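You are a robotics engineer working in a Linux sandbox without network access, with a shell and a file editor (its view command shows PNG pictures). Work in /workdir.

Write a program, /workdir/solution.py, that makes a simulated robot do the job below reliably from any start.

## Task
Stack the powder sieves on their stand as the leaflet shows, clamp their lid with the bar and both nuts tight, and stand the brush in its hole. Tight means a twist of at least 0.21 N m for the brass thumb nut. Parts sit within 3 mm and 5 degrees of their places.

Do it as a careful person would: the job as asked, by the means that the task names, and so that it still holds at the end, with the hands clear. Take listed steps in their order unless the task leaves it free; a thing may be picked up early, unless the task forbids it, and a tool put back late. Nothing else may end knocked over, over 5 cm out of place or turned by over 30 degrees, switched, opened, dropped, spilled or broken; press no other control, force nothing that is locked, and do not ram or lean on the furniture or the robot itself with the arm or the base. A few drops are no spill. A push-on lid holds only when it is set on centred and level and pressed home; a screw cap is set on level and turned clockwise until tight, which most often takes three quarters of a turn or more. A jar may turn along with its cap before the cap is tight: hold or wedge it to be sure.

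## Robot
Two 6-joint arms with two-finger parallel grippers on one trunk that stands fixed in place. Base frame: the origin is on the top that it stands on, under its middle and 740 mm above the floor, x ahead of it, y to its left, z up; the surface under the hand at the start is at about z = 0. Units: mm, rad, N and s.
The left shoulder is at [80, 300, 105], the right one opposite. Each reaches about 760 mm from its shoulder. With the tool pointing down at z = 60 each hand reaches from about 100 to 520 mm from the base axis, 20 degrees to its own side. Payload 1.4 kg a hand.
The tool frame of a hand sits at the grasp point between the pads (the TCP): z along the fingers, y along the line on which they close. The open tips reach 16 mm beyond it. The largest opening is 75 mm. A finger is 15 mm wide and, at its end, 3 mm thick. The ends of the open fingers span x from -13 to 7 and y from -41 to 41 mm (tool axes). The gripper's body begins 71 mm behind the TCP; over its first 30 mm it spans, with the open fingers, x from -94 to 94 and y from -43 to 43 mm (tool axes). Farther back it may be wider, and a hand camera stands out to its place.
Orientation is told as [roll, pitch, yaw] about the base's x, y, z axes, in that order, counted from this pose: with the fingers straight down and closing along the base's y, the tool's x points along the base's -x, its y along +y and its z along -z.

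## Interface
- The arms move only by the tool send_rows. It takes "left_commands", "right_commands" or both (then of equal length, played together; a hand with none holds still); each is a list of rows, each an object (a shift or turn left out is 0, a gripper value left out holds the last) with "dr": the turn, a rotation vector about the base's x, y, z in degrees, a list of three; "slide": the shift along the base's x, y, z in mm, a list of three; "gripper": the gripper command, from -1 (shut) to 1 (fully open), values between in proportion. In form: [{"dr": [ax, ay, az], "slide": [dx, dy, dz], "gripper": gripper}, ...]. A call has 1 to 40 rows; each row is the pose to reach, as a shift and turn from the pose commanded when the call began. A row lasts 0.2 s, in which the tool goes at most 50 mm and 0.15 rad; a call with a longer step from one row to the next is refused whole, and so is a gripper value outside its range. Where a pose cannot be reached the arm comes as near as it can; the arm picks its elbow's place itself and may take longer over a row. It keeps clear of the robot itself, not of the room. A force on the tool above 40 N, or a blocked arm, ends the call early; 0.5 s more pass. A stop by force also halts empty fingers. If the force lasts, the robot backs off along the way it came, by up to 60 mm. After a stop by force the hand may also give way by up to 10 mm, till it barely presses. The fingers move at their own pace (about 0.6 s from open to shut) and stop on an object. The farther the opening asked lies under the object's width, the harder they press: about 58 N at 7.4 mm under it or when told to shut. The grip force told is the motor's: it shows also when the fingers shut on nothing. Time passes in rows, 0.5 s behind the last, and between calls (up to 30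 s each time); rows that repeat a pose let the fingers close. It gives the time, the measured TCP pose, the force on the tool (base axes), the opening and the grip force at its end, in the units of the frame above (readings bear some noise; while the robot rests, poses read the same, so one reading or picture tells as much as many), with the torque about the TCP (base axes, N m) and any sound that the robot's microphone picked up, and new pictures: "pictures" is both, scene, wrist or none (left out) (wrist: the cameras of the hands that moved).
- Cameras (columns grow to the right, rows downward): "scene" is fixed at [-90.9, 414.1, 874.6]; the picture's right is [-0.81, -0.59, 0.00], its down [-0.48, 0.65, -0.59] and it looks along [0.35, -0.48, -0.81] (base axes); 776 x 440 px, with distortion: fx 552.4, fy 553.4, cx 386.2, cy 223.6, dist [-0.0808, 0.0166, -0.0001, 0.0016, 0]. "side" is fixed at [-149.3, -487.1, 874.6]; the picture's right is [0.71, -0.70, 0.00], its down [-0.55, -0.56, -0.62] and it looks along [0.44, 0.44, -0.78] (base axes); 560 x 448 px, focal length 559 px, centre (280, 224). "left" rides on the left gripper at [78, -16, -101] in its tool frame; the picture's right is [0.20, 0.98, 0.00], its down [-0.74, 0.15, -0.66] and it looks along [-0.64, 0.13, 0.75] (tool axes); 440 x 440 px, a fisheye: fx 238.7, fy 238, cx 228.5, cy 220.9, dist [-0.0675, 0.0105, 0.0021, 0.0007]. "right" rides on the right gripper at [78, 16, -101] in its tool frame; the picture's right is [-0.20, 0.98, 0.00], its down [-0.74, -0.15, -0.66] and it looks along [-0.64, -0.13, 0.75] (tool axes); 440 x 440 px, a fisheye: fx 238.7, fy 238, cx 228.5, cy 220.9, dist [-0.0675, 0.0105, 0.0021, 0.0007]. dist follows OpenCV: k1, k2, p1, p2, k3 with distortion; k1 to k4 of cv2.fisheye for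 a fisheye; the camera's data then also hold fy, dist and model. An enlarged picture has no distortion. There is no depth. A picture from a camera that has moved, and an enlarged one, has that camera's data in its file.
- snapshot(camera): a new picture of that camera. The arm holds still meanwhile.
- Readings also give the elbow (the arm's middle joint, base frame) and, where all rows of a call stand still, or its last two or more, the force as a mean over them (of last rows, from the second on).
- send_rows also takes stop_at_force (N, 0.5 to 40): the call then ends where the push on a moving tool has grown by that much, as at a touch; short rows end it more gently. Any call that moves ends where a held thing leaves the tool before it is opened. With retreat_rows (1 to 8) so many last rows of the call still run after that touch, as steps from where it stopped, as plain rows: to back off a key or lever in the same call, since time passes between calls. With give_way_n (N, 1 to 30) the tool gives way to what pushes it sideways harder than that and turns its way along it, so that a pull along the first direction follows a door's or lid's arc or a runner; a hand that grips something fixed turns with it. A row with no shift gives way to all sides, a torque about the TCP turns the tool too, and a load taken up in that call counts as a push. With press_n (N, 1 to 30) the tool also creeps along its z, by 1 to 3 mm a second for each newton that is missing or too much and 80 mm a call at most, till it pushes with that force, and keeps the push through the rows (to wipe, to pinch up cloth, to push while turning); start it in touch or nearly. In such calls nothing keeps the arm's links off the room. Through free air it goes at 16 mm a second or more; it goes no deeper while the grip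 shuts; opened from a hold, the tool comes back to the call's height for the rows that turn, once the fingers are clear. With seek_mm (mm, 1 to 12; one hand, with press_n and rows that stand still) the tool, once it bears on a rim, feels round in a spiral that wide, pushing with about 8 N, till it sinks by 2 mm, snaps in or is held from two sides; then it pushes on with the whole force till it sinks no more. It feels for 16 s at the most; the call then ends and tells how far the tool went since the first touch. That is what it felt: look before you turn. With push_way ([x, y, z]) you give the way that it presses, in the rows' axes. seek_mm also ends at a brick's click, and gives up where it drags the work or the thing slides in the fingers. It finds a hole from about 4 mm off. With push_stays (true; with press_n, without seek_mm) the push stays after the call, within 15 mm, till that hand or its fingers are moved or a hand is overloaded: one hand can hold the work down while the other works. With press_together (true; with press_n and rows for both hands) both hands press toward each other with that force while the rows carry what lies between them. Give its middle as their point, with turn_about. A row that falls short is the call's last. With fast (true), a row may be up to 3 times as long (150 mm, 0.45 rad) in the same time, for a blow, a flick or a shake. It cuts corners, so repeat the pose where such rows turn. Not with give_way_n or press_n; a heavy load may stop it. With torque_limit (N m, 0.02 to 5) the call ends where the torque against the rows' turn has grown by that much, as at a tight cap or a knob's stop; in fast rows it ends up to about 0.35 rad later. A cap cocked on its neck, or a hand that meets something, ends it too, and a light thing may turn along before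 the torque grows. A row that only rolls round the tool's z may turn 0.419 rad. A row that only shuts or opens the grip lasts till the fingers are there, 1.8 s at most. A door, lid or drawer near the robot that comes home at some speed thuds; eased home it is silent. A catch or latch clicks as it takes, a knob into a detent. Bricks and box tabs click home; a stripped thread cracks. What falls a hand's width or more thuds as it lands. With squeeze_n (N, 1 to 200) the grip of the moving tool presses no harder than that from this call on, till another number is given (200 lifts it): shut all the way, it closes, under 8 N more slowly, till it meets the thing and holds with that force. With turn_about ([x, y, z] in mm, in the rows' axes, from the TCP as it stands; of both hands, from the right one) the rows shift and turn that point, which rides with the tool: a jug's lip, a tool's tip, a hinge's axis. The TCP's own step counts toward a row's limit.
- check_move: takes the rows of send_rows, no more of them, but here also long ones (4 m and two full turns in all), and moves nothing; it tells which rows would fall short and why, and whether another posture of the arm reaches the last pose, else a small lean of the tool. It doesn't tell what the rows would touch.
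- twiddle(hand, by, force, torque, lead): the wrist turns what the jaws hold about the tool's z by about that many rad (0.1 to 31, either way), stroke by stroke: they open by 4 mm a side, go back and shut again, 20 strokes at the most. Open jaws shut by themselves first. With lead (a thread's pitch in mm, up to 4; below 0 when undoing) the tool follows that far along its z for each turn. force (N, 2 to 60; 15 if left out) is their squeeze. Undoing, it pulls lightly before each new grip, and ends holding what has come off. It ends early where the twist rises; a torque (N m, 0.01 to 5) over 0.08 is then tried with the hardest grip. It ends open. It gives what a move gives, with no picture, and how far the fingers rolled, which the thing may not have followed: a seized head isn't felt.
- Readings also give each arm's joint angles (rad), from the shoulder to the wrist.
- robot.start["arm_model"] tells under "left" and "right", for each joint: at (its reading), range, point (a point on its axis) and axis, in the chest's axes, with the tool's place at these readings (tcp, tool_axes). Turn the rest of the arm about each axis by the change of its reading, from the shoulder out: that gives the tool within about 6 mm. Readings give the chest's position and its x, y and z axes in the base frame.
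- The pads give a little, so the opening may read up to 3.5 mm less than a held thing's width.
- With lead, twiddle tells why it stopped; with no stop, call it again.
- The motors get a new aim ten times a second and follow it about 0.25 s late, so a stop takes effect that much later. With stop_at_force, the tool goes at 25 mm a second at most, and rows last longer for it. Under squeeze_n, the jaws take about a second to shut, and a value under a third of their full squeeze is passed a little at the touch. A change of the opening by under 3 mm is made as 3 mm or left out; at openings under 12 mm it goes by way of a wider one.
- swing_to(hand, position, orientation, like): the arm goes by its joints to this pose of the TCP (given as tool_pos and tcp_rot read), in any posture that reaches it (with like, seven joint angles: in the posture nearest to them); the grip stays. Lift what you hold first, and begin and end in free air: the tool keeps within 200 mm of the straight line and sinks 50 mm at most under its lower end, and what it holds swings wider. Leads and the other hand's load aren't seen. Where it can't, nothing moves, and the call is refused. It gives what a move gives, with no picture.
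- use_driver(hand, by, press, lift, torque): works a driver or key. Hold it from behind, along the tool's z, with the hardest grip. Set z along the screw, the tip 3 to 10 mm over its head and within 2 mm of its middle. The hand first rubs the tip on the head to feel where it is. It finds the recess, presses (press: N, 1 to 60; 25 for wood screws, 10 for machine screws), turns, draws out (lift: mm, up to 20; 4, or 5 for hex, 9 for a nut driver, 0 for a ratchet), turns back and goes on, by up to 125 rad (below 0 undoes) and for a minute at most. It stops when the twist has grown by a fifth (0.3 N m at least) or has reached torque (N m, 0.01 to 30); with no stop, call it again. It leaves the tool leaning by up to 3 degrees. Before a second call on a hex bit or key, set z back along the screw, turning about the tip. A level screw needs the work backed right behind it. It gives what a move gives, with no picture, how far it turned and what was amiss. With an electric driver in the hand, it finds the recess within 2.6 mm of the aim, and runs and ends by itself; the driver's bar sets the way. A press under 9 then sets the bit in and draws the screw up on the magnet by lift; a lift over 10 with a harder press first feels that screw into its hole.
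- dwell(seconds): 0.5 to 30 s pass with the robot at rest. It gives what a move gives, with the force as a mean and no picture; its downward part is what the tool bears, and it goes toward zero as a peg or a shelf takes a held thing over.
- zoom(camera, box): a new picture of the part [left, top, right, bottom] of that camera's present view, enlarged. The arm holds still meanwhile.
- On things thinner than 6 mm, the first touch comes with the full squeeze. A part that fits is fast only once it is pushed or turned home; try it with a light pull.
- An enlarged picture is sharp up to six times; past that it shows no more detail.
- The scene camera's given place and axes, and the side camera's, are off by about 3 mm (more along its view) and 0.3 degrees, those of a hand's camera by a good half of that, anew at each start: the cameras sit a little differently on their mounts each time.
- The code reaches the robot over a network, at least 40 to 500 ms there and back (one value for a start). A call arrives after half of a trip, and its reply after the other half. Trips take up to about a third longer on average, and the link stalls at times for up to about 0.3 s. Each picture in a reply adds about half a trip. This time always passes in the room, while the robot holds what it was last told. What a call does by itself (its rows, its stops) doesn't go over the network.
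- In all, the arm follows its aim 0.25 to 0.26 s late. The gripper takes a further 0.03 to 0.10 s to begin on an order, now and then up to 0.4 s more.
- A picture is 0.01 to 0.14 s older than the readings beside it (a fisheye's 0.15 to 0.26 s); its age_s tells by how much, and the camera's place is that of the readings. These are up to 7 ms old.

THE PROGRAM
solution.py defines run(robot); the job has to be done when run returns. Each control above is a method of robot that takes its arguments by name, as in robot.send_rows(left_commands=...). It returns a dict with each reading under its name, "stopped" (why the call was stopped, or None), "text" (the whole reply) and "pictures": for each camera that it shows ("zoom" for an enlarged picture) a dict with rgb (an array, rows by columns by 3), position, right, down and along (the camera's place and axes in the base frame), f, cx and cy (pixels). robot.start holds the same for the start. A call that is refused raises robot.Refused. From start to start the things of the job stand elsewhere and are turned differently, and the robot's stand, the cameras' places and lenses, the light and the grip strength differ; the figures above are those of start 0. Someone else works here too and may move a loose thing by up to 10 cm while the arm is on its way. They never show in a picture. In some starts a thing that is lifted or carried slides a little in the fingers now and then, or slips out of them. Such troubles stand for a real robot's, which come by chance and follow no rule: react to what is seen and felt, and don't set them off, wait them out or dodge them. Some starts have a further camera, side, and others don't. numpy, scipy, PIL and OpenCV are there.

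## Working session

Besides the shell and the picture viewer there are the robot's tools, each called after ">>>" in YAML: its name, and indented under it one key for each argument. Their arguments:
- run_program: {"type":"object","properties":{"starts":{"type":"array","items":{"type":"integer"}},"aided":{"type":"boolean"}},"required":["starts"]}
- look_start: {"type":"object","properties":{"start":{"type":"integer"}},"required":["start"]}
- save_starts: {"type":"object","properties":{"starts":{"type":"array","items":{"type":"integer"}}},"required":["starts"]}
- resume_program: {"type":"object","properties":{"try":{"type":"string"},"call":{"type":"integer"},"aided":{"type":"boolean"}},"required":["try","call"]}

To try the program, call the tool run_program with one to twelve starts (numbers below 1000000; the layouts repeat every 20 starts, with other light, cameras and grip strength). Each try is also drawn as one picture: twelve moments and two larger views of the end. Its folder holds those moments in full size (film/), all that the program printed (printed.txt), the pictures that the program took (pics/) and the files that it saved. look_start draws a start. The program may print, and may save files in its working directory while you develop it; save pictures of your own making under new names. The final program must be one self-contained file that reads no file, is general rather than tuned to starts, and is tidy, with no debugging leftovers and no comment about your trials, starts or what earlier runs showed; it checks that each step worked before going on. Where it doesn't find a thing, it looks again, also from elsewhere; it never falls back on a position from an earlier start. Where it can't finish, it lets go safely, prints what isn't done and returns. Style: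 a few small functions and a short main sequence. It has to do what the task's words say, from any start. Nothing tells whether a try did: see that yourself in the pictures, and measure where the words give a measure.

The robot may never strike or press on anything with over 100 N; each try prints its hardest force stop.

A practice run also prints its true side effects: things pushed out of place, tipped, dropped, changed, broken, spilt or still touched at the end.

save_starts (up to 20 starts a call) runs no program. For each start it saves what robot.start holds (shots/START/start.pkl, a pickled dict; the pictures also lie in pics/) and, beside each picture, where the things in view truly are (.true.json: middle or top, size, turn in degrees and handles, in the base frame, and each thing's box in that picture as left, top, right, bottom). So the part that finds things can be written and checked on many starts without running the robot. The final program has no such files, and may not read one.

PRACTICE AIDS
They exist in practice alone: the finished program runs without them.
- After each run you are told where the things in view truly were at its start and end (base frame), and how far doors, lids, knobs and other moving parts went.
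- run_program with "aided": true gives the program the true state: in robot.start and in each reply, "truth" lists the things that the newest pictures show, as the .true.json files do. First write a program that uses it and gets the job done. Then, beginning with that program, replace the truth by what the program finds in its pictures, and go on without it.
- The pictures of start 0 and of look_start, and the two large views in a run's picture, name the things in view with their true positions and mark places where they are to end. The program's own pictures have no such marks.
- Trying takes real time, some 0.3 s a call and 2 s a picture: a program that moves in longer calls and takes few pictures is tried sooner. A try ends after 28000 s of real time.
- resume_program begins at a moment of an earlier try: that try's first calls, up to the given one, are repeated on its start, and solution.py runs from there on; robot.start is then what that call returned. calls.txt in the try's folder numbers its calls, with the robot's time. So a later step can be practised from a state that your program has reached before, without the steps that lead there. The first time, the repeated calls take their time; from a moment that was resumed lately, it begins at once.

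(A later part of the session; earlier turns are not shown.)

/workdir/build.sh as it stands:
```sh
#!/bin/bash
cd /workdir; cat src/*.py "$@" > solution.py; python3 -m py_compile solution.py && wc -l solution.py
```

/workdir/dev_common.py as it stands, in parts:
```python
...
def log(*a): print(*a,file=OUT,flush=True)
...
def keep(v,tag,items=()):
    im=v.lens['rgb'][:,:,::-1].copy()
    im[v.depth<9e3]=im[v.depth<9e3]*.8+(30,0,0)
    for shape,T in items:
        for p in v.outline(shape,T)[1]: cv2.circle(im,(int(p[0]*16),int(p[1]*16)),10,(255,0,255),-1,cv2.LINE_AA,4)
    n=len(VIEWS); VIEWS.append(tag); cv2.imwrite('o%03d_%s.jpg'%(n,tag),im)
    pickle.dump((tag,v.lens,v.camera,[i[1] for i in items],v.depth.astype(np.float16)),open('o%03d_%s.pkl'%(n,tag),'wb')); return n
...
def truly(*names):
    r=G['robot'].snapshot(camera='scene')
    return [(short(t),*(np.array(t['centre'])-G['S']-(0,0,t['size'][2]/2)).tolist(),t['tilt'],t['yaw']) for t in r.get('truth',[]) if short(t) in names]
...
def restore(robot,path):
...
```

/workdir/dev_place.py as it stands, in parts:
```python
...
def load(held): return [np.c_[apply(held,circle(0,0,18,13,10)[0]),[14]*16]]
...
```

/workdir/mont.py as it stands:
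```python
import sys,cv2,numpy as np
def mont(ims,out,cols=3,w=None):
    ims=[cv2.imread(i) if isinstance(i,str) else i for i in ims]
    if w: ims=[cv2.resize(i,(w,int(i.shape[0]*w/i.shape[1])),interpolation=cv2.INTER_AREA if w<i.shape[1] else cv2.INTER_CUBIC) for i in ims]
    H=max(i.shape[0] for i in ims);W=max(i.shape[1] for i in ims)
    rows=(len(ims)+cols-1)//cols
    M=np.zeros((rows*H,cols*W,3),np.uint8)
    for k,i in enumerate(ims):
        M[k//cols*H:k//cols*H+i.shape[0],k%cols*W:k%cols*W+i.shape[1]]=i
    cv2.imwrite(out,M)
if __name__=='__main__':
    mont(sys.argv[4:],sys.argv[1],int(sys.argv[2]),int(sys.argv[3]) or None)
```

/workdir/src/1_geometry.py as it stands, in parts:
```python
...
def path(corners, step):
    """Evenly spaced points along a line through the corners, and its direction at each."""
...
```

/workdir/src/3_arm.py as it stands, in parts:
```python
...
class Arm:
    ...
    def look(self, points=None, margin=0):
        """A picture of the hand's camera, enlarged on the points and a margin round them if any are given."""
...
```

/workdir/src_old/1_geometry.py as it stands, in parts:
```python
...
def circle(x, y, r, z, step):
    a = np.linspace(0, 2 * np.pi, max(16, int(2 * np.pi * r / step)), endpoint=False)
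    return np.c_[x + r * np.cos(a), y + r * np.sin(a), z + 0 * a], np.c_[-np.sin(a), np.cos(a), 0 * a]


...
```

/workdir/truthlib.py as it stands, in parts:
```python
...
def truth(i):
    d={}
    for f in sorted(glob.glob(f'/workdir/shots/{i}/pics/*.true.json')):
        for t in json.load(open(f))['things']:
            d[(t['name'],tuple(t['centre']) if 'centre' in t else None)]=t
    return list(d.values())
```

```bash
cd /workdir && ls runs/025_start2 | head -60; ls runs/025_start2/film; cat dev_util.py dev_job.py
```

```text
calls.txt
film
film.png
log.txt
o000_lnut.jpg
o000_lnut.pkl
o001_lnut.jpg
o001_lnut.pkl
o002_lnut.jpg
o002_lnut.pkl
o003_lnut.jpg
o003_lnut.pkl
o004_lnut.jpg
o004_lnut.pkl
o005_lnut.jpg
o005_lnut.pkl
o006_lnut.jpg
o006_lnut.pkl
o007_lnut.jpg
o007_lnut.pkl
o008_lnut.jpg
o008_lnut.pkl
o009_lnut.jpg
o009_lnut.pkl
o010_lnut.jpg
o010_lnut.pkl
pics
printed.txt
solution.py
state_near.pkl
state_stop.pkl
00_675s.png
01_761s.png
02_800s.png
03_849s.png
04_886s.png
05_936s.png
06_977s.png
07_1013s.png
08_1039s.png
09_1063s.png
10_1075s.png
11_1091s.png

STAND_BOX=np.array([[x,y,z] for x in(-50,50) for y in(-115,85) for z in(12,32)]+[[0,62,228],[0,-62,228]],float)
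def sight_stand(a,first=False,hide=(),slack=(30,30,30,.1,.1,.1)):
    v=a.look().without(*hide)
    T,s=max((v.search(STAND,G,slack,G@lift(80),tries=2) for G in([pose((x,y,0)) for x in(-30,30) for y in(-90,0,90)] if first else [pose()])),key=lambda f:f[1])
    if s>.35:
        z=a.look(apply(T,STAND_BOX)).without(*hide); T2,s2=z.search(STAND,T,(8,8,8,.05,.05,.05),T@lift(80)); keep(z,'stand',[(STAND,T2)])
        log('stand',a.side,vec(T2),'%.2f %.2f'%(s,s2))
        if s2>.4:
            old=a.tool(); a.learn(T2); return a.tool()@inv(old)@T2
    log('stand not seen',s)
def base_q(a,p,yaw,lean): return a.joints(pose(a.base)@hand_pose(np.array(p)*(1,a.sign,1),yaw*a.sign,lean))[0]

def begin(robot):
    tr=robot.start['truth']; S=np.array([t['centre'] for t in tr if t['name']=='sieve stand'][0])*[1,1,0]+[0,15,0]
    arms=[Arm(robot,s) for s in('left','right')]; room=Room(); room.things=true_things(tr,S); log(list(room.things))
    for a in arms:
        a.follow([base_q(a,(395,300,165),0,8),base_q(a,(350,320,290),0,35),base_q(a,(240,200,295),-45,36)]); sight_stand(a,True)
        a.follow([base_q(a,(260,320,170),-35,8)]); sight_stand(a)
        room.travel(a,base_q(a,(300,380,280),10,35))
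    return S,arms,room
def truly(robot,name):
    r=robot.snapshot(camera='scene')
    return [(t['centre'],t['tilt'],t['yaw']) for t in r['truth'] if name in t['name']]
def best_pick(room,a,name,G):
    (q,m),(q2,m2)=a.joints(G),a.joints(lift(40)@G)
    c=np.minimum(room.clearance(a,q,50,skip=[name]),room.clearance(a,q2,50))
    merit=np.minimum(np.minimum(m,m2)*60,c); i=merit.argmax(); return i,q2[i],merit[i]
SHAPE={'lid':LID,'bar':BAR,'brush':BRUSH,'nut1':NUT,'nut2':NUT}
def save(S,arms,room,tag,robot):
    pickle.dump((S,[{k:v for k,v in a.__dict__.items() if k!='robot'} for a in arms],{n:T for n,(s,T) in room.things.items()}),open('state_%s.pkl'%tag,'wb')); log('SAVED',tag,robot.dwell(seconds=.5)['clock'])
def restore(robot,path):
    S,ds,things=pickle.load(open('/workdir/runs/'+path,'rb')); arms=[]
    for d in ds:
        a=Arm.__new__(Arm); a.__dict__.update(d); a.robot=robot; arms.append(a)
    room=Room(); room.things={n:(SHAPE.get(n,SIEVE),T) for n,T in things.items()}
    return S,arms,room
def view_pose(room,a,name,h,dist,leans):
    shape,P=room.things[name]; c=apply(P,(0,0,h))
    G=np.array([hand_pose(c,y,l)@pose((-d,0,-e)) for y in range(-180,180,15) for l in leans for d,e in dist])
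    q,m=a.joints(G); cl=room.clearance(a,q,75); merit=np.minimum(m*100,np.minimum(cl,25)); i=merit.argmax(); return q[i],merit[i]

from collections import namedtuple
Kind = namedtuple('Kind', 'shape height point free hold gaps leans yaws')
ROUND = range(-180, 180, 15)
KINDS = {'sieve': Kind(SIEVE, 26, (-3, 0, 1.5), 24, 75, (30, 40), (5, 12, 20, 28, 35), ROUND),
         'lid': Kind(LID, 21, (0, 0, 10), 42, 0, (16, 23), (5, 15, 25, 30, 35, 40), ROUND),
         'bar': Kind(BAR, 5, (0, 0, 10), 46, 0, (20, 26), (20, 30, 35, 40, 45), (-90, 90)),
         'nut': Kind(NUT, 12, (0, 0, 10), 50, 0, (24, 30), (5, 15, 25, 30, 35, 40), ROUND),
         'brush': Kind(BRUSH, 52, (0, 0, 9), 36, 0, (7, 14), (45, 52, 60), ROUND)}
def kind_of(name): return KINDS.get(name.rstrip('12'), KINDS['sieve'])
def grasp(kind, yaw, lean): return hand_pose((0, 0, kind.height), yaw, lean) @ pose(-np.array(kind.point))
def load_of(kind, held): return [np.pad(apply(held, kind.shape.points[::4]), ((0, 0), (0, 1)))]

def ease(room, arm, name, poses, gap):
    """How easily the hand takes each row of these poses: its least room and joint margin."""
    q, margin = arm.joints(poses)
    merit = margin.min(1) * 120
    good = merit > 0
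    if good.any():
        merit[good] = np.minimum(merit[good], room.clearance(arm, q[good], gap, skip=[name]).min(1) + 5)
    return merit

def plan(room, arms, name, start, goal, way, yaws=None):
    kind, options = kind_of(name), []
    for arm, lean in product(arms, kind.leans):
        grasps = np.array([grasp(kind, yaw, lean) for yaw in kind.yaws])
        ends = grasps if yaws is None else np.array([grasp(kind, yaw, lean) for yaw in yaws])
        put = ease(room, arm, name, np.array([pose(off) @ goal @ ends for off in way]).swapaxes(0, 1), kind.free if kind.hold == 0 else 36)
        if put.max() > 0:
            take = ease(room, arm, name, np.array([start @ lift(h) @ grasps for h in (0, 45)]).swapaxes(0, 1), max(kind.free, 36))
            for i in np.argsort(-take)[:3]:
                worst = min(take[i], put.max())
                options.append((min(worst, 14) + 0.05 * (min(take[i], 40) + min(put.max(), 40)), arm, grasps[i], (yaws or kind.yaws)[put.argmax()], lean, kind.yaws[i], take[i], put.max()))
    for merit, arm, *rest in sorted(options, key=lambda o: -o[0])[:8]:
        if merit > 9 and arm.can_reach(*arm.joints([start @ lift(45) @ rest[0], start @ rest[0]])[0]):
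            log('plan', name, '%.1f' % merit, arm.side, rest[1:]); return arm, *rest[:2]

def sight(room, arm, hide=(), T=pose(), slack=(8, 8, 8, .03, .03, .03)):
    shape = room.things['stand'][0]
    z = arm.look(apply(T, STAND_BOX)).without(*hide); T, s2 = z.search(shape, T, slack, T @ lift(120)); keep(z, 'stand', [(shape, T)])
    log('  stand', arm.side, vec(T @ lift(223)), '%.2f' % s2)
    if s2 < .4: raise Trouble('stand not seen')
    return T

def see(arm, name, T, margin, slack, frame=None):
    shape = kind_of(name).shape
    z = arm.look(shape.box(T, margin)); T2, s = z.search(shape, T, slack, frame); keep(z, name, [(shape, T2)])
    log('  see', name, vec(inv(T) @ T2), '%.2f' % s, 'at', T2[:3, 3]); return T2

def in_hand(arm, name, held):
    return inv(arm.tool()) @ see(arm, name, arm.tool() @ held, 6, (3, 1, 3, .02, .08, .02), arm.tool())

def take(room, arm, name, rel):
    kind = kind_of(name); P = room.things[name][1]
    room.travel(arm, arm.joints(P @ lift(45) @ rel)[0], grip=kind.free)
    for h,w in ((45,8), (22,3)):
        arm.settle(P @ lift(h) @ rel, 1.0); P = see(arm, name, P, 2*w+4, (w, w, w, .03, .03, .05))
    arm.settle(P @ lift(20) @ rel, .7); arm.settle(P @ rel, 1.0, step=8); arm.grip(kind.hold); log('  gap', arm.gap)
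    arm.follow(arm.straight(lift(40) @ arm.tool()), 15); del room.things[name]
    return in_hand(arm, name, inv(rel))

def hand_for(held, T, yaw):
    up = held[:3, 2]; A = hand_pose((0, 0, 0), yaw, np.degrees(np.arctan2(-up[0], -up[2])))
    return T @ pose(-(A @ held)[:3, 3]) @ A
def cloud(arm, name, held): return [apply(arm.tool() @ held, kind_of(name).shape.points)]
def park(room, a): room.travel(a, base_q(a, (300, 380, 280), 10, 35))
def side_look(room, arms, a, name, held):
    b = arms[a is arms[0]]
    T = pose(a.base) @ hand_pose((270, 120 * a.sign, 225), -50 * a.sign, 35)
    room.travel(a, a.joints(T)[0], load_of(kind_of(name), held))
    room.travel(b, base_q(b, (270, 150, 200), -55, 38)); keep(b.look(kind_of(name).shape.box(a.tool() @ held, 25)), 'side'); park(room, b)
```

```bash
cd /workdir && python3 mont.py v/m.jpg 3 440 runs/025_start2/o000_lnut.jpg runs/025_start2/o004_lnut.jpg runs/025_start2/o006_lnut.jpg runs/025_start2/o008_lnut.jpg runs/025_start2/o010_lnut.jpg runs/025_start2/film/11_1091s.png; ls runs/025_start2/pics | tail -5; cat runs/025_start2/pics/$(ls runs/025_start2/pics | grep true | tail -1) | python3 -c "
import json,sys
d=json.load(sys.stdin)
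for t in (d if isinstance(d,list) else d.get('things',d)): print(t)" | cut -c1-300
```

```text
956_scene.png
957_scene.json
957_scene.png
960_scene.json
960_scene.pngcat: runs/025_start2/pics/: Is a directory
Traceback (most recent call last):
  File "<string>", line 3, in <module>
    d=json.load(sys.stdin)
json.decoder.JSONDecodeError: Expecting value: line 1 column 1 (char 0)
```

View /workdir/v/m.jpg

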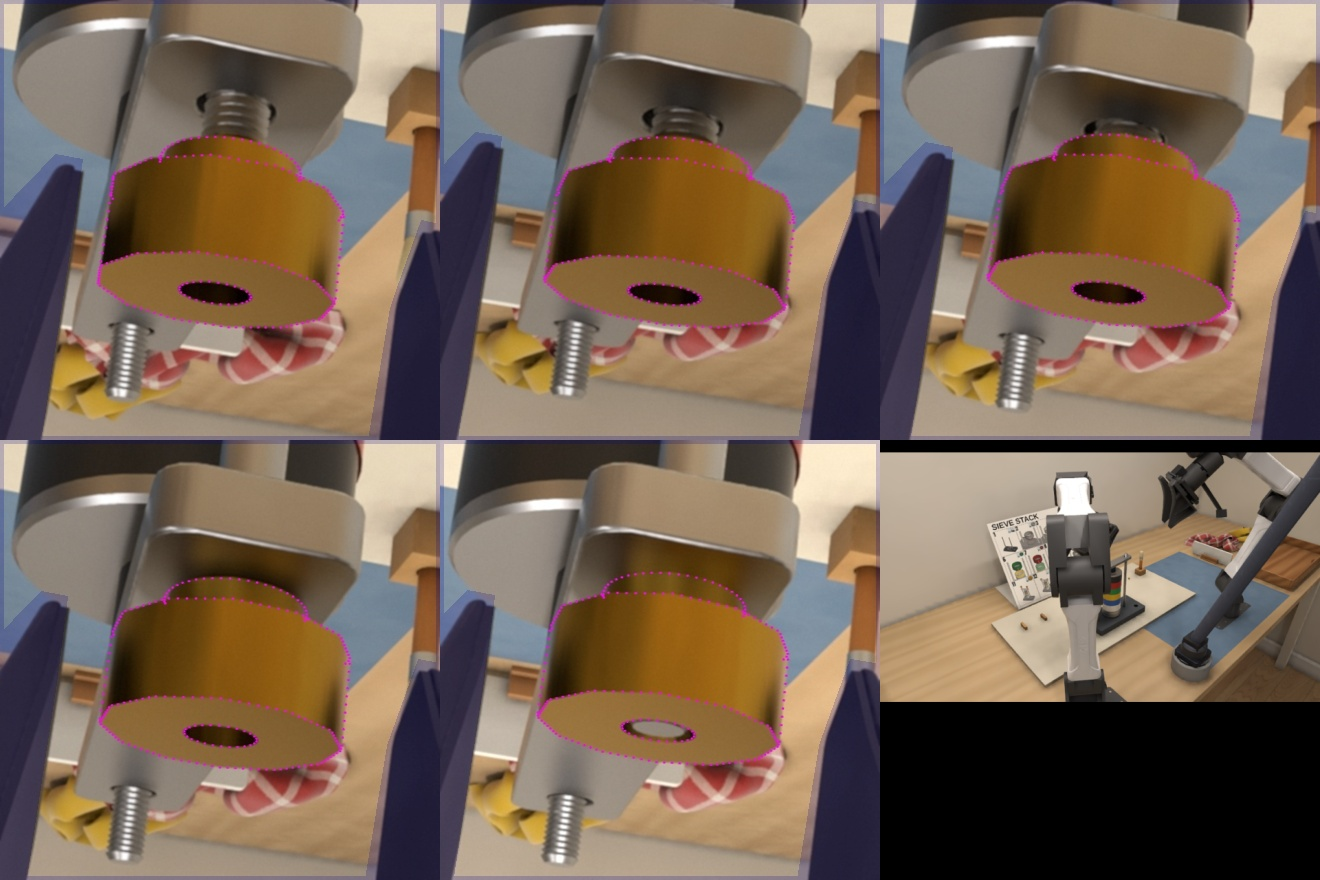

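View /workdir/runs/025_start2/film.png

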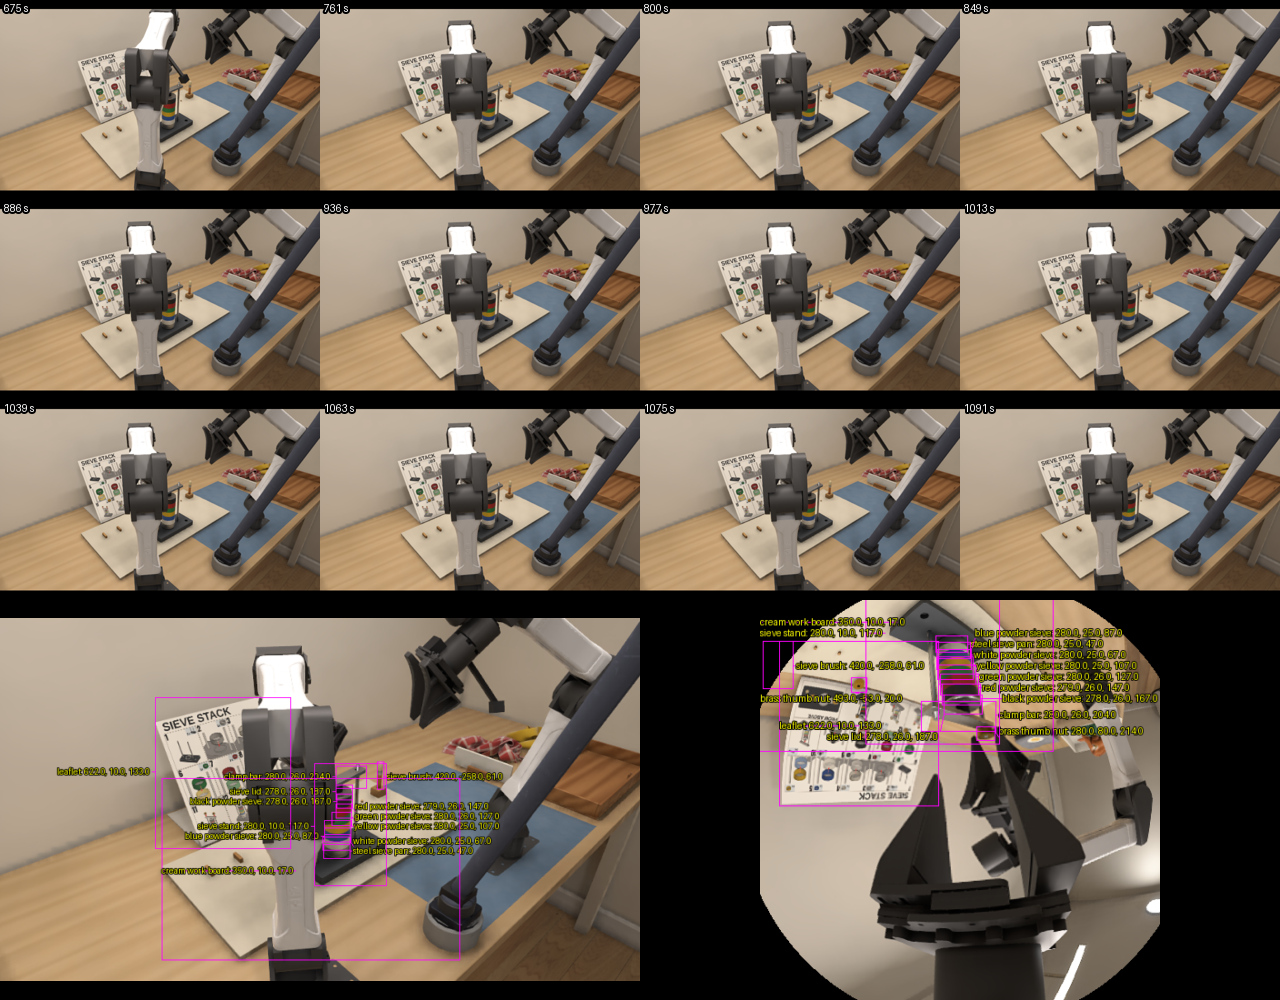

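```bash
cd /workdir && cat > dev_exp.py <<'EOF'

def run(robot):
    room=restore(robot,'025_start2/state_stop.pkl'); a,b=room.arms
    for t in truly('nut','stand','bar','lid','black','red'): log(t)
    keep(b.look(np.array([[0,-80,170],[0,80,235.]]),10),'side')
    keep(b.look(np.array([[0,35,190],[0,75,230.]]),5),'side')
    keep(b.look(np.array([[0,-35,190],[0,-75,230.]]),5),'side')
EOF
./build.sh dev_common.py dev_exp.py
```

```text
774 solution.py
```

>>> resume_program:
  try: "025_start2"
  call: 903
  aided: true

```text
start 2: the program ran to its end; ended at 1092 s after 4 calls; force stops 0; side effects: none; picture: runs/026_start2/film.png
truly, at the start (base frame, mm): steel sieve pan middle [208.0, -171.0, 25.0], turned 29.0 degrees; white powder sieve middle [155.0, 148.0, 13.0], turned 101.0 degrees; blue powder sieve middle [335.0, -288.0, 25.0], turned -66.0 degrees; yellow powder sieve middle [361.0, 337.0, 21.0], turned -82.0 degrees; green powder sieve middle [340.0, -160.0, 25.0], turned -90.0 degrees; red powder sieve middle [230.0, 269.0, 25.0], turned 81.0 degrees; black powder sieve middle [441.0, 20.0, 25.0], turned 86.0 degrees; sieve lid middle [181.0, -320.0, 20.0], turned -70.0 degrees; clamp bar middle [420.0, 220.0, 28.0], turned -90.0 degrees; sieve brush middle [420.0, -258.0, 61.0], turned -90.0 degrees; brass thumb nut middle [402.0, -124.0, 20.0], turned 89.0 degrees; brass thumb nut middle [493.0, -53.0, 20.0], turned -63.0 degrees; cream work board middle [350.0, 10.0, 17.0], turned -90.0 degrees; sieve stand middle [280.0, 10.0, 117.0], turned -90.0 degrees; divider middle [315.0, -600.0, 34.0], turned 0.0 degrees; slotted block middle [315.0, -600.0, 10.0], turned 0.0 degrees
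truly, at the end (base frame, mm): steel sieve pan middle [280.0, 25.0, 47.0], turned 44.0 degrees; white powder sieve middle [280.0, 25.0, 67.0], turned 121.0 degrees; blue powder sieve middle [280.0, 25.0, 87.0], turned -29.0 degrees; yellow powder sieve middle [280.0, 25.0, 107.0], turned -145.0 degrees; green powder sieve middle [280.0, 26.0, 127.0], turned -74.0 degrees; red powder sieve middle [279.0, 26.0, 147.0], turned 34.0 degrees; black powder sieve middle [278.0, 26.0, 167.0], turned 119.0 degrees; sieve lid middle [278.0, 26.0, 187.0], turned -11.0 degrees; clamp bar middle [280.0, 26.0, 204.0], turned -89.0 degrees; sieve brush middle [420.0, -258.0, 61.0], turned -90.0 degrees; brass thumb nut middle [280.0, 80.0, 214.0], turned -109.0 degrees; brass thumb nut middle [493.0, -53.0, 20.0], turned -63.0 degrees; sieve stand middle [280.0, 10.0, 117.0], turned -90.0 degrees; cream work board middle [350.0, 10.0, 17.0], turned -90.0 degrees; leaflet middle [622.0, 10.0, 133.0], turned -90.0 degrees
```

```bash
cd /workdir; cat runs/026_start2/log.txt; python3 mont.py v/m.jpg 3 440 runs/026_start2/o00*.jpg
```

```text
('red', -1.0, 1.0, 134.0, 0, 34.0)
('black', -2.0, 1.0, 154.0, 0, 119.0)
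('lid', -2.0, 1.0, 174.0, 0, -11.0)
('bar', 0.0, 1.0, 200.0, 4, -89.0)
('nut', 0.0, 55.0, 206.0, 0, -109.0)
('nut', 213.0, -78.0, 12.0, 0, -63.0)
('stand', 0.0, -15.0, 11.5, 0, -90.0)
```

View /workdir/v/m.jpg

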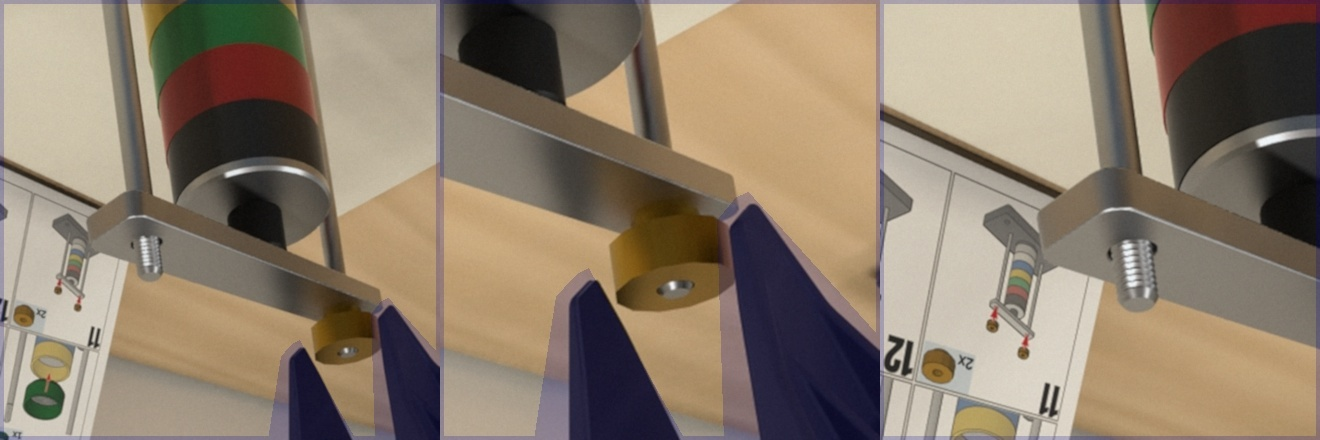

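```bash
cd /workdir
cat dev_survey.py devlib.py; ls runs/007_start0 runs/007_start0/pics | head -80; cat truthlib.py; python3 - <<'EOF'
import json,glob
d=json.load(open(glob.glob('/workdir/shots/0/pics/*scene*.true.json')[0]))
print(json.dumps(d)[:3000])
EOF
```

```text
import pickle
np.set_printoptions(precision=2,suppress=True,linewidth=170)
def corners(shape): return np.array([[x,y,z] for x in(-50,50) for y in(-115,85) for z in(12,32)]+[[0,62,228],[0,-62,228]],float)
def run(robot):
    out=open('log.txt','w'); LOG=[]
    tr=robot.start['truth']; S=np.array([t['centre'] for t in tr if t['name']=='sieve stand'][0])*[1,1,0]+[0,15,0]
    arms=[Arm(robot,s) for s in('left','right')]
    def at(a,p,yaw,lean):
        T=hand_pose(np.array(p)*(1,a.sign,1),yaw*a.sign,lean)
        q,m=a.joints(pose(a.base)@T); 
        if m<.02: print('unreach',p,yaw,lean,q,m,file=out)
        return q
    for a in arms: a.follow([at(a,(395,300,165),0,8),at(a,(350,320,290),0,35)])
    for a in arms:
        for k,(p,yaw,lean) in enumerate([((240,200,295),-45,36),((280,210,230),-80,30),((200,200,270),-10,42),((330,320,250),-20,30),((260,320,160),-35,3),((290,340,160),30,3),((410,330,140),-60,5),((420,320,130),5,0)]):
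            r=a.follow([at(a,p,yaw,lean)]); v=a.look(); s=s2=0; T=pose()
            if k==0: T,s=v.search(STAND,[pose((x,y,0)) for x in(-50,0,50) for y in(-120,-60,0,60,120)],40)
            elif v.shows(v.project(corners(0))).mean()>.6: T,s=v.search(STAND,[pose()],25)
            if s>.45:
                z=a.look(apply(T,corners(0))); T2,s2=z.fit(STAND,T)
                if s2>.45: a.learn(T2); T=T2
            print(a.side,k,r,'%.2f %.2f'%(s,s2),T[:3,3],np.degrees(rotvec(T[:3,:3])),'off',np.degrees(a.offsets),a.base+S,file=out)
            LOG.append([a.side,k,v.lens,a.q])
        a.follow([at(a,(395,310,165),0,8),at(a,(350,320,290),0,35)])
        for l in LOG:
            if l[0]==a.side: l.append(a.tool(l[3])@a.mount); l.append(a.tool(l[3]))
    pickle.dump((S,tr,LOG),open('log.pkl','wb')); out.close()
import pickle,sys,glob,json
exec(''.join(open(f).read() for f in sorted(glob.glob('/workdir/src/*.py'))))
from mont import mont
np.set_printoptions(precision=2,suppress=True,linewidth=170)
def show(v,items,s=2,r=12):
    im=cv2.resize(v.lens['rgb'][:,:,::-1],None,fx=s,fy=s,interpolation=cv2.INTER_CUBIC).copy()
    for shape,T,*c in items:
        u=v.outline(shape,T)[1]
        for p in (u+.5)*s-.5: cv2.circle(im,(int(p[0]*16),int(p[1]*16)),r,(255,0,255),-1,cv2.LINE_AA,4)
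    return im
runs/007_start0:
calls.txt
film
film.png
log.pkl
log.txt
pics
printed.txt
solution.py

runs/007_start0/pics:
000_left.json
000_left.png
000_right.json
000_right.png
000_scene.json
000_scene.png
000_side.json
000_side.png
005_left.json
005_left.png
006_zoom.json
006_zoom.png
008_left.json
008_left.png
009_zoom.json
009_zoom.png
012_left.json
012_left.png
014_left.json
014_left.png
017_left.json
017_left.png
018_zoom.json
018_zoom.png
020_left.json
020_left.png
023_left.json
023_left.png
024_zoom.json
024_zoom.png
026_left.json
026_left.png
030_right.json
030_right.png
031_zoom.json
031_zoom.png
034_right.json
034_right.png
035_zoom.json
035_zoom.png
037_right.json
037_right.png
040_right.json
040_right.png
042_right.json
042_right.png
043_zoom.json
043_zoom.png
046_right.json
046_right.png
048_right.json
048_right.png
051_right.json
051_right.png
import json,glob
def truth(i):
    d={}
    for f in sorted(glob.glob(f'/workdir/shots/{i}/pics/*.true.json')):
        for t in json.load(open(f))['things']:
            d[(t['name'],tuple(t['centre']) if 'centre' in t else None)]=t
    return list(d.values())
{"time_s": 0.0, "things": [{"name": "steel sieve pan", "centre": [130.0, -150.0, 22.0], "size": [56.0, 56.0, 26.0], "yaw": -162.0, "tilt": 26, "foot_top_z": [-5.0, 48.0], "box": [453, 228, 484, 259]}, {"name": "white powder sieve", "centre": [229.0, 100.0, 25.0], "size": [56.0, 56.0, 26.0], "yaw": 172.0, "tilt": 0, "foot_top_z": [12.0, 38.0], "box": [326, 294, 359, 329]}, {"name": "blue powder sieve", "centre": [278.0, -379.0, 25.0], "size": [56.0, 56.0, 26.0], "yaw": 90.0, "tilt": 0, "foot_top_z": [12.0, 38.0], "box": [451, 126, 478, 151]}, {"name": "yellow powder sieve", "centre": [287.0, 192.0, 25.0], "size": [56.0, 56.0, 26.0], "yaw": -170.0, "tilt": 0, "foot_top_z":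 [12.0, 38.0], "box": [287, 320, 299, 345]}, {"name": "green powder sieve", "centre": [339.0, -176.0, 25.0], "size": [56.0, 56.0, 26.0], "yaw": -152.0, "tilt": 0, "foot_top_z": [12.0, 38.0], "box": [372, 170, 400, 197]}, {"name": "red powder sieve", "centre": [100.0, 101.0, 13.0], "size": [56.0, 56.0, 26.0], "yaw": -30.0, "tilt": 0, "foot_top_z": [0.0, 26.0], "box": [386, 338, 421, 375]}, {"name": "black powder sieve", "centre": [374.0, -82.0, 25.0], "size": [56.0, 56.0, 26.0], "yaw": -14.0, "tilt": 0, "foot_top_z": [12.0, 38.0], "box": [328, 190, 358, 219]}, {"name": "sieve lid", "centre": [194.0, -250.0, 25.0], "size": [56.0, 56.0, 26.0], "yaw": -158.0, "tilt": 0, "foot_top_z": [12.0, 38.0], "box": [452, 184, 481, 207]}, {"name": "clamp bar", "centre": [370.0, 120.0, 28.0], "size": [140.0, 24.0, 8.0], "yaw": -90.0, "tilt": 0, "foot_top_z": [24.0, 32.0], "box": [264, 247, 304, 289]}, {"name": "sieve brush", "centre": [370.0, -358.0, 61.0], "size": [17.0, 17.0, 97.0], "yaw": -90.0, "tilt": 0, "foot_top_z": [12.0, 109.0], "box": [421, 96, 430, 127]}, {"name": "brass thumb nut", "centre": [311.0, 68.0, 20.0], "size": [28.0, 28.0, 16.0], "yaw": -143.0, "tilt": 0, "foot_top_z": [12.0, 28.0], "box": [311, 267, 327, 284]}, {"name": "brass thumb nut", "centre": [439.0, -150.0, 20.0], "size": [28.0, 28.0, 16.0], "yaw": -116.0, "tilt": 0, "foot_top_z": [12.0, 28.0], "box": [333, 164, 346, 178]}, {"name": "cream work board", "centre": [300.0, -90.0, 17.0], "size": [630.0, 320.0, 34.0], "yaw": -90.0, "tilt": 0, "foot_top_z": [0.0, 34.0], "box": [211, 105, 513, 404]}, {"name": "sieve stand", "centre": [230.0, -90.0, 117.0], "size": [190.0, 90.0, 211.0], "yaw": -90.0, "tilt": 0, "foot_top_z": [12.0, 223.0], "box": [356, 151, 453, 288]}, {"name": "leaflet", "centre": [575.0, -21.0, 133.0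], "size": [420.0, 193.0, 265.0], "yaw": -91.0, "tilt": 0, "foot_top_z": [0.0, 265.0], "box": [100, 18, 350, 247]}, {"name": "folded grey t-shirt", "centre": [347.0, 683.0, 31.0], "size": [189.0, 229.0, 21.0], "yaw": 1.0, "tilt": 0, "foot_top_z": [21.0, 42.0]}]}
```

```bash
cd /workdir && python3 mont.py v/m.jpg 4 440 $(ls runs/007_start0/pics/*left.png runs/007_start0/pics/*right.png | grep -v 000_); python3 - <<'EOF'
from truthlib import truth
import numpy as np
import matplotlib
EOF
python3 - <<'EOF'
import sys; sys.path.insert(0,'/workdir')
from truthlib import truth
import numpy as np, cv2
ims=[]
col={'steel':(160,160,160),'white':(255,255,255),'blue':(255,80,0),'yellow':(0,220,255),'green':(0,180,0),'red':(0,0,255),'black':(0,0,0)}
for i in range(20):
    im=np.full((350,550,3),200,np.uint8)
    P=lambda x,y:(int(275-y/2),int(330-x/2))
    names=set()
    for t in truth(i):
        if 'centre' not in t: continue
        x,y,z=t['centre']; n=t['name']; names.add(n)
        if 'powder' in n or n=='steel sieve pan': cv2.circle(im,P(x,y),14,col[n.split()[0]],-1)
        elif n=='sieve lid': cv2.circle(im,P(x,y),14,(120,120,120),-1); cv2.circle(im,P(x,y),5,(0,0,0),-1)
        elif 'nut' in n: cv2.circle(im,P(x,y),7,(0,140,190),-1)
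        else:
            cv2.polylines(im,[np.int32(cv2.boxPoints((P(x,y),(t['size'][1]/2,t['size'][0]/2),-t['yaw'])))],True,(90,40,90),1)
            if n not in('leaflet','sieve stand','cream work board','clamp bar','sieve brush'): cv2.putText(im,n[:14],P(x,y),0,.35,(0,0,0))
        if t['tilt']: cv2.putText(im,str(t['tilt']),P(x,y),0,.4,(255,0,255))
    for y in(300,0,-300): cv2.circle(im,P(60 if y else 0,y),25,(50,50,50),1)
    cv2.putText(im,str(i),(5,20),0,.7,(0,0,0),2); ims.append(im)
cv2.imwrite('/workdir/v/lay.png',np.vstack([np.hstack(ims[k:k+4]) for k in range(0,20,4)]))
EOF
```

```text
Traceback (most recent call last):
  File "<stdin>", line 3, in <module>
ModuleNotFoundError: No module named 'matplotlib'
```

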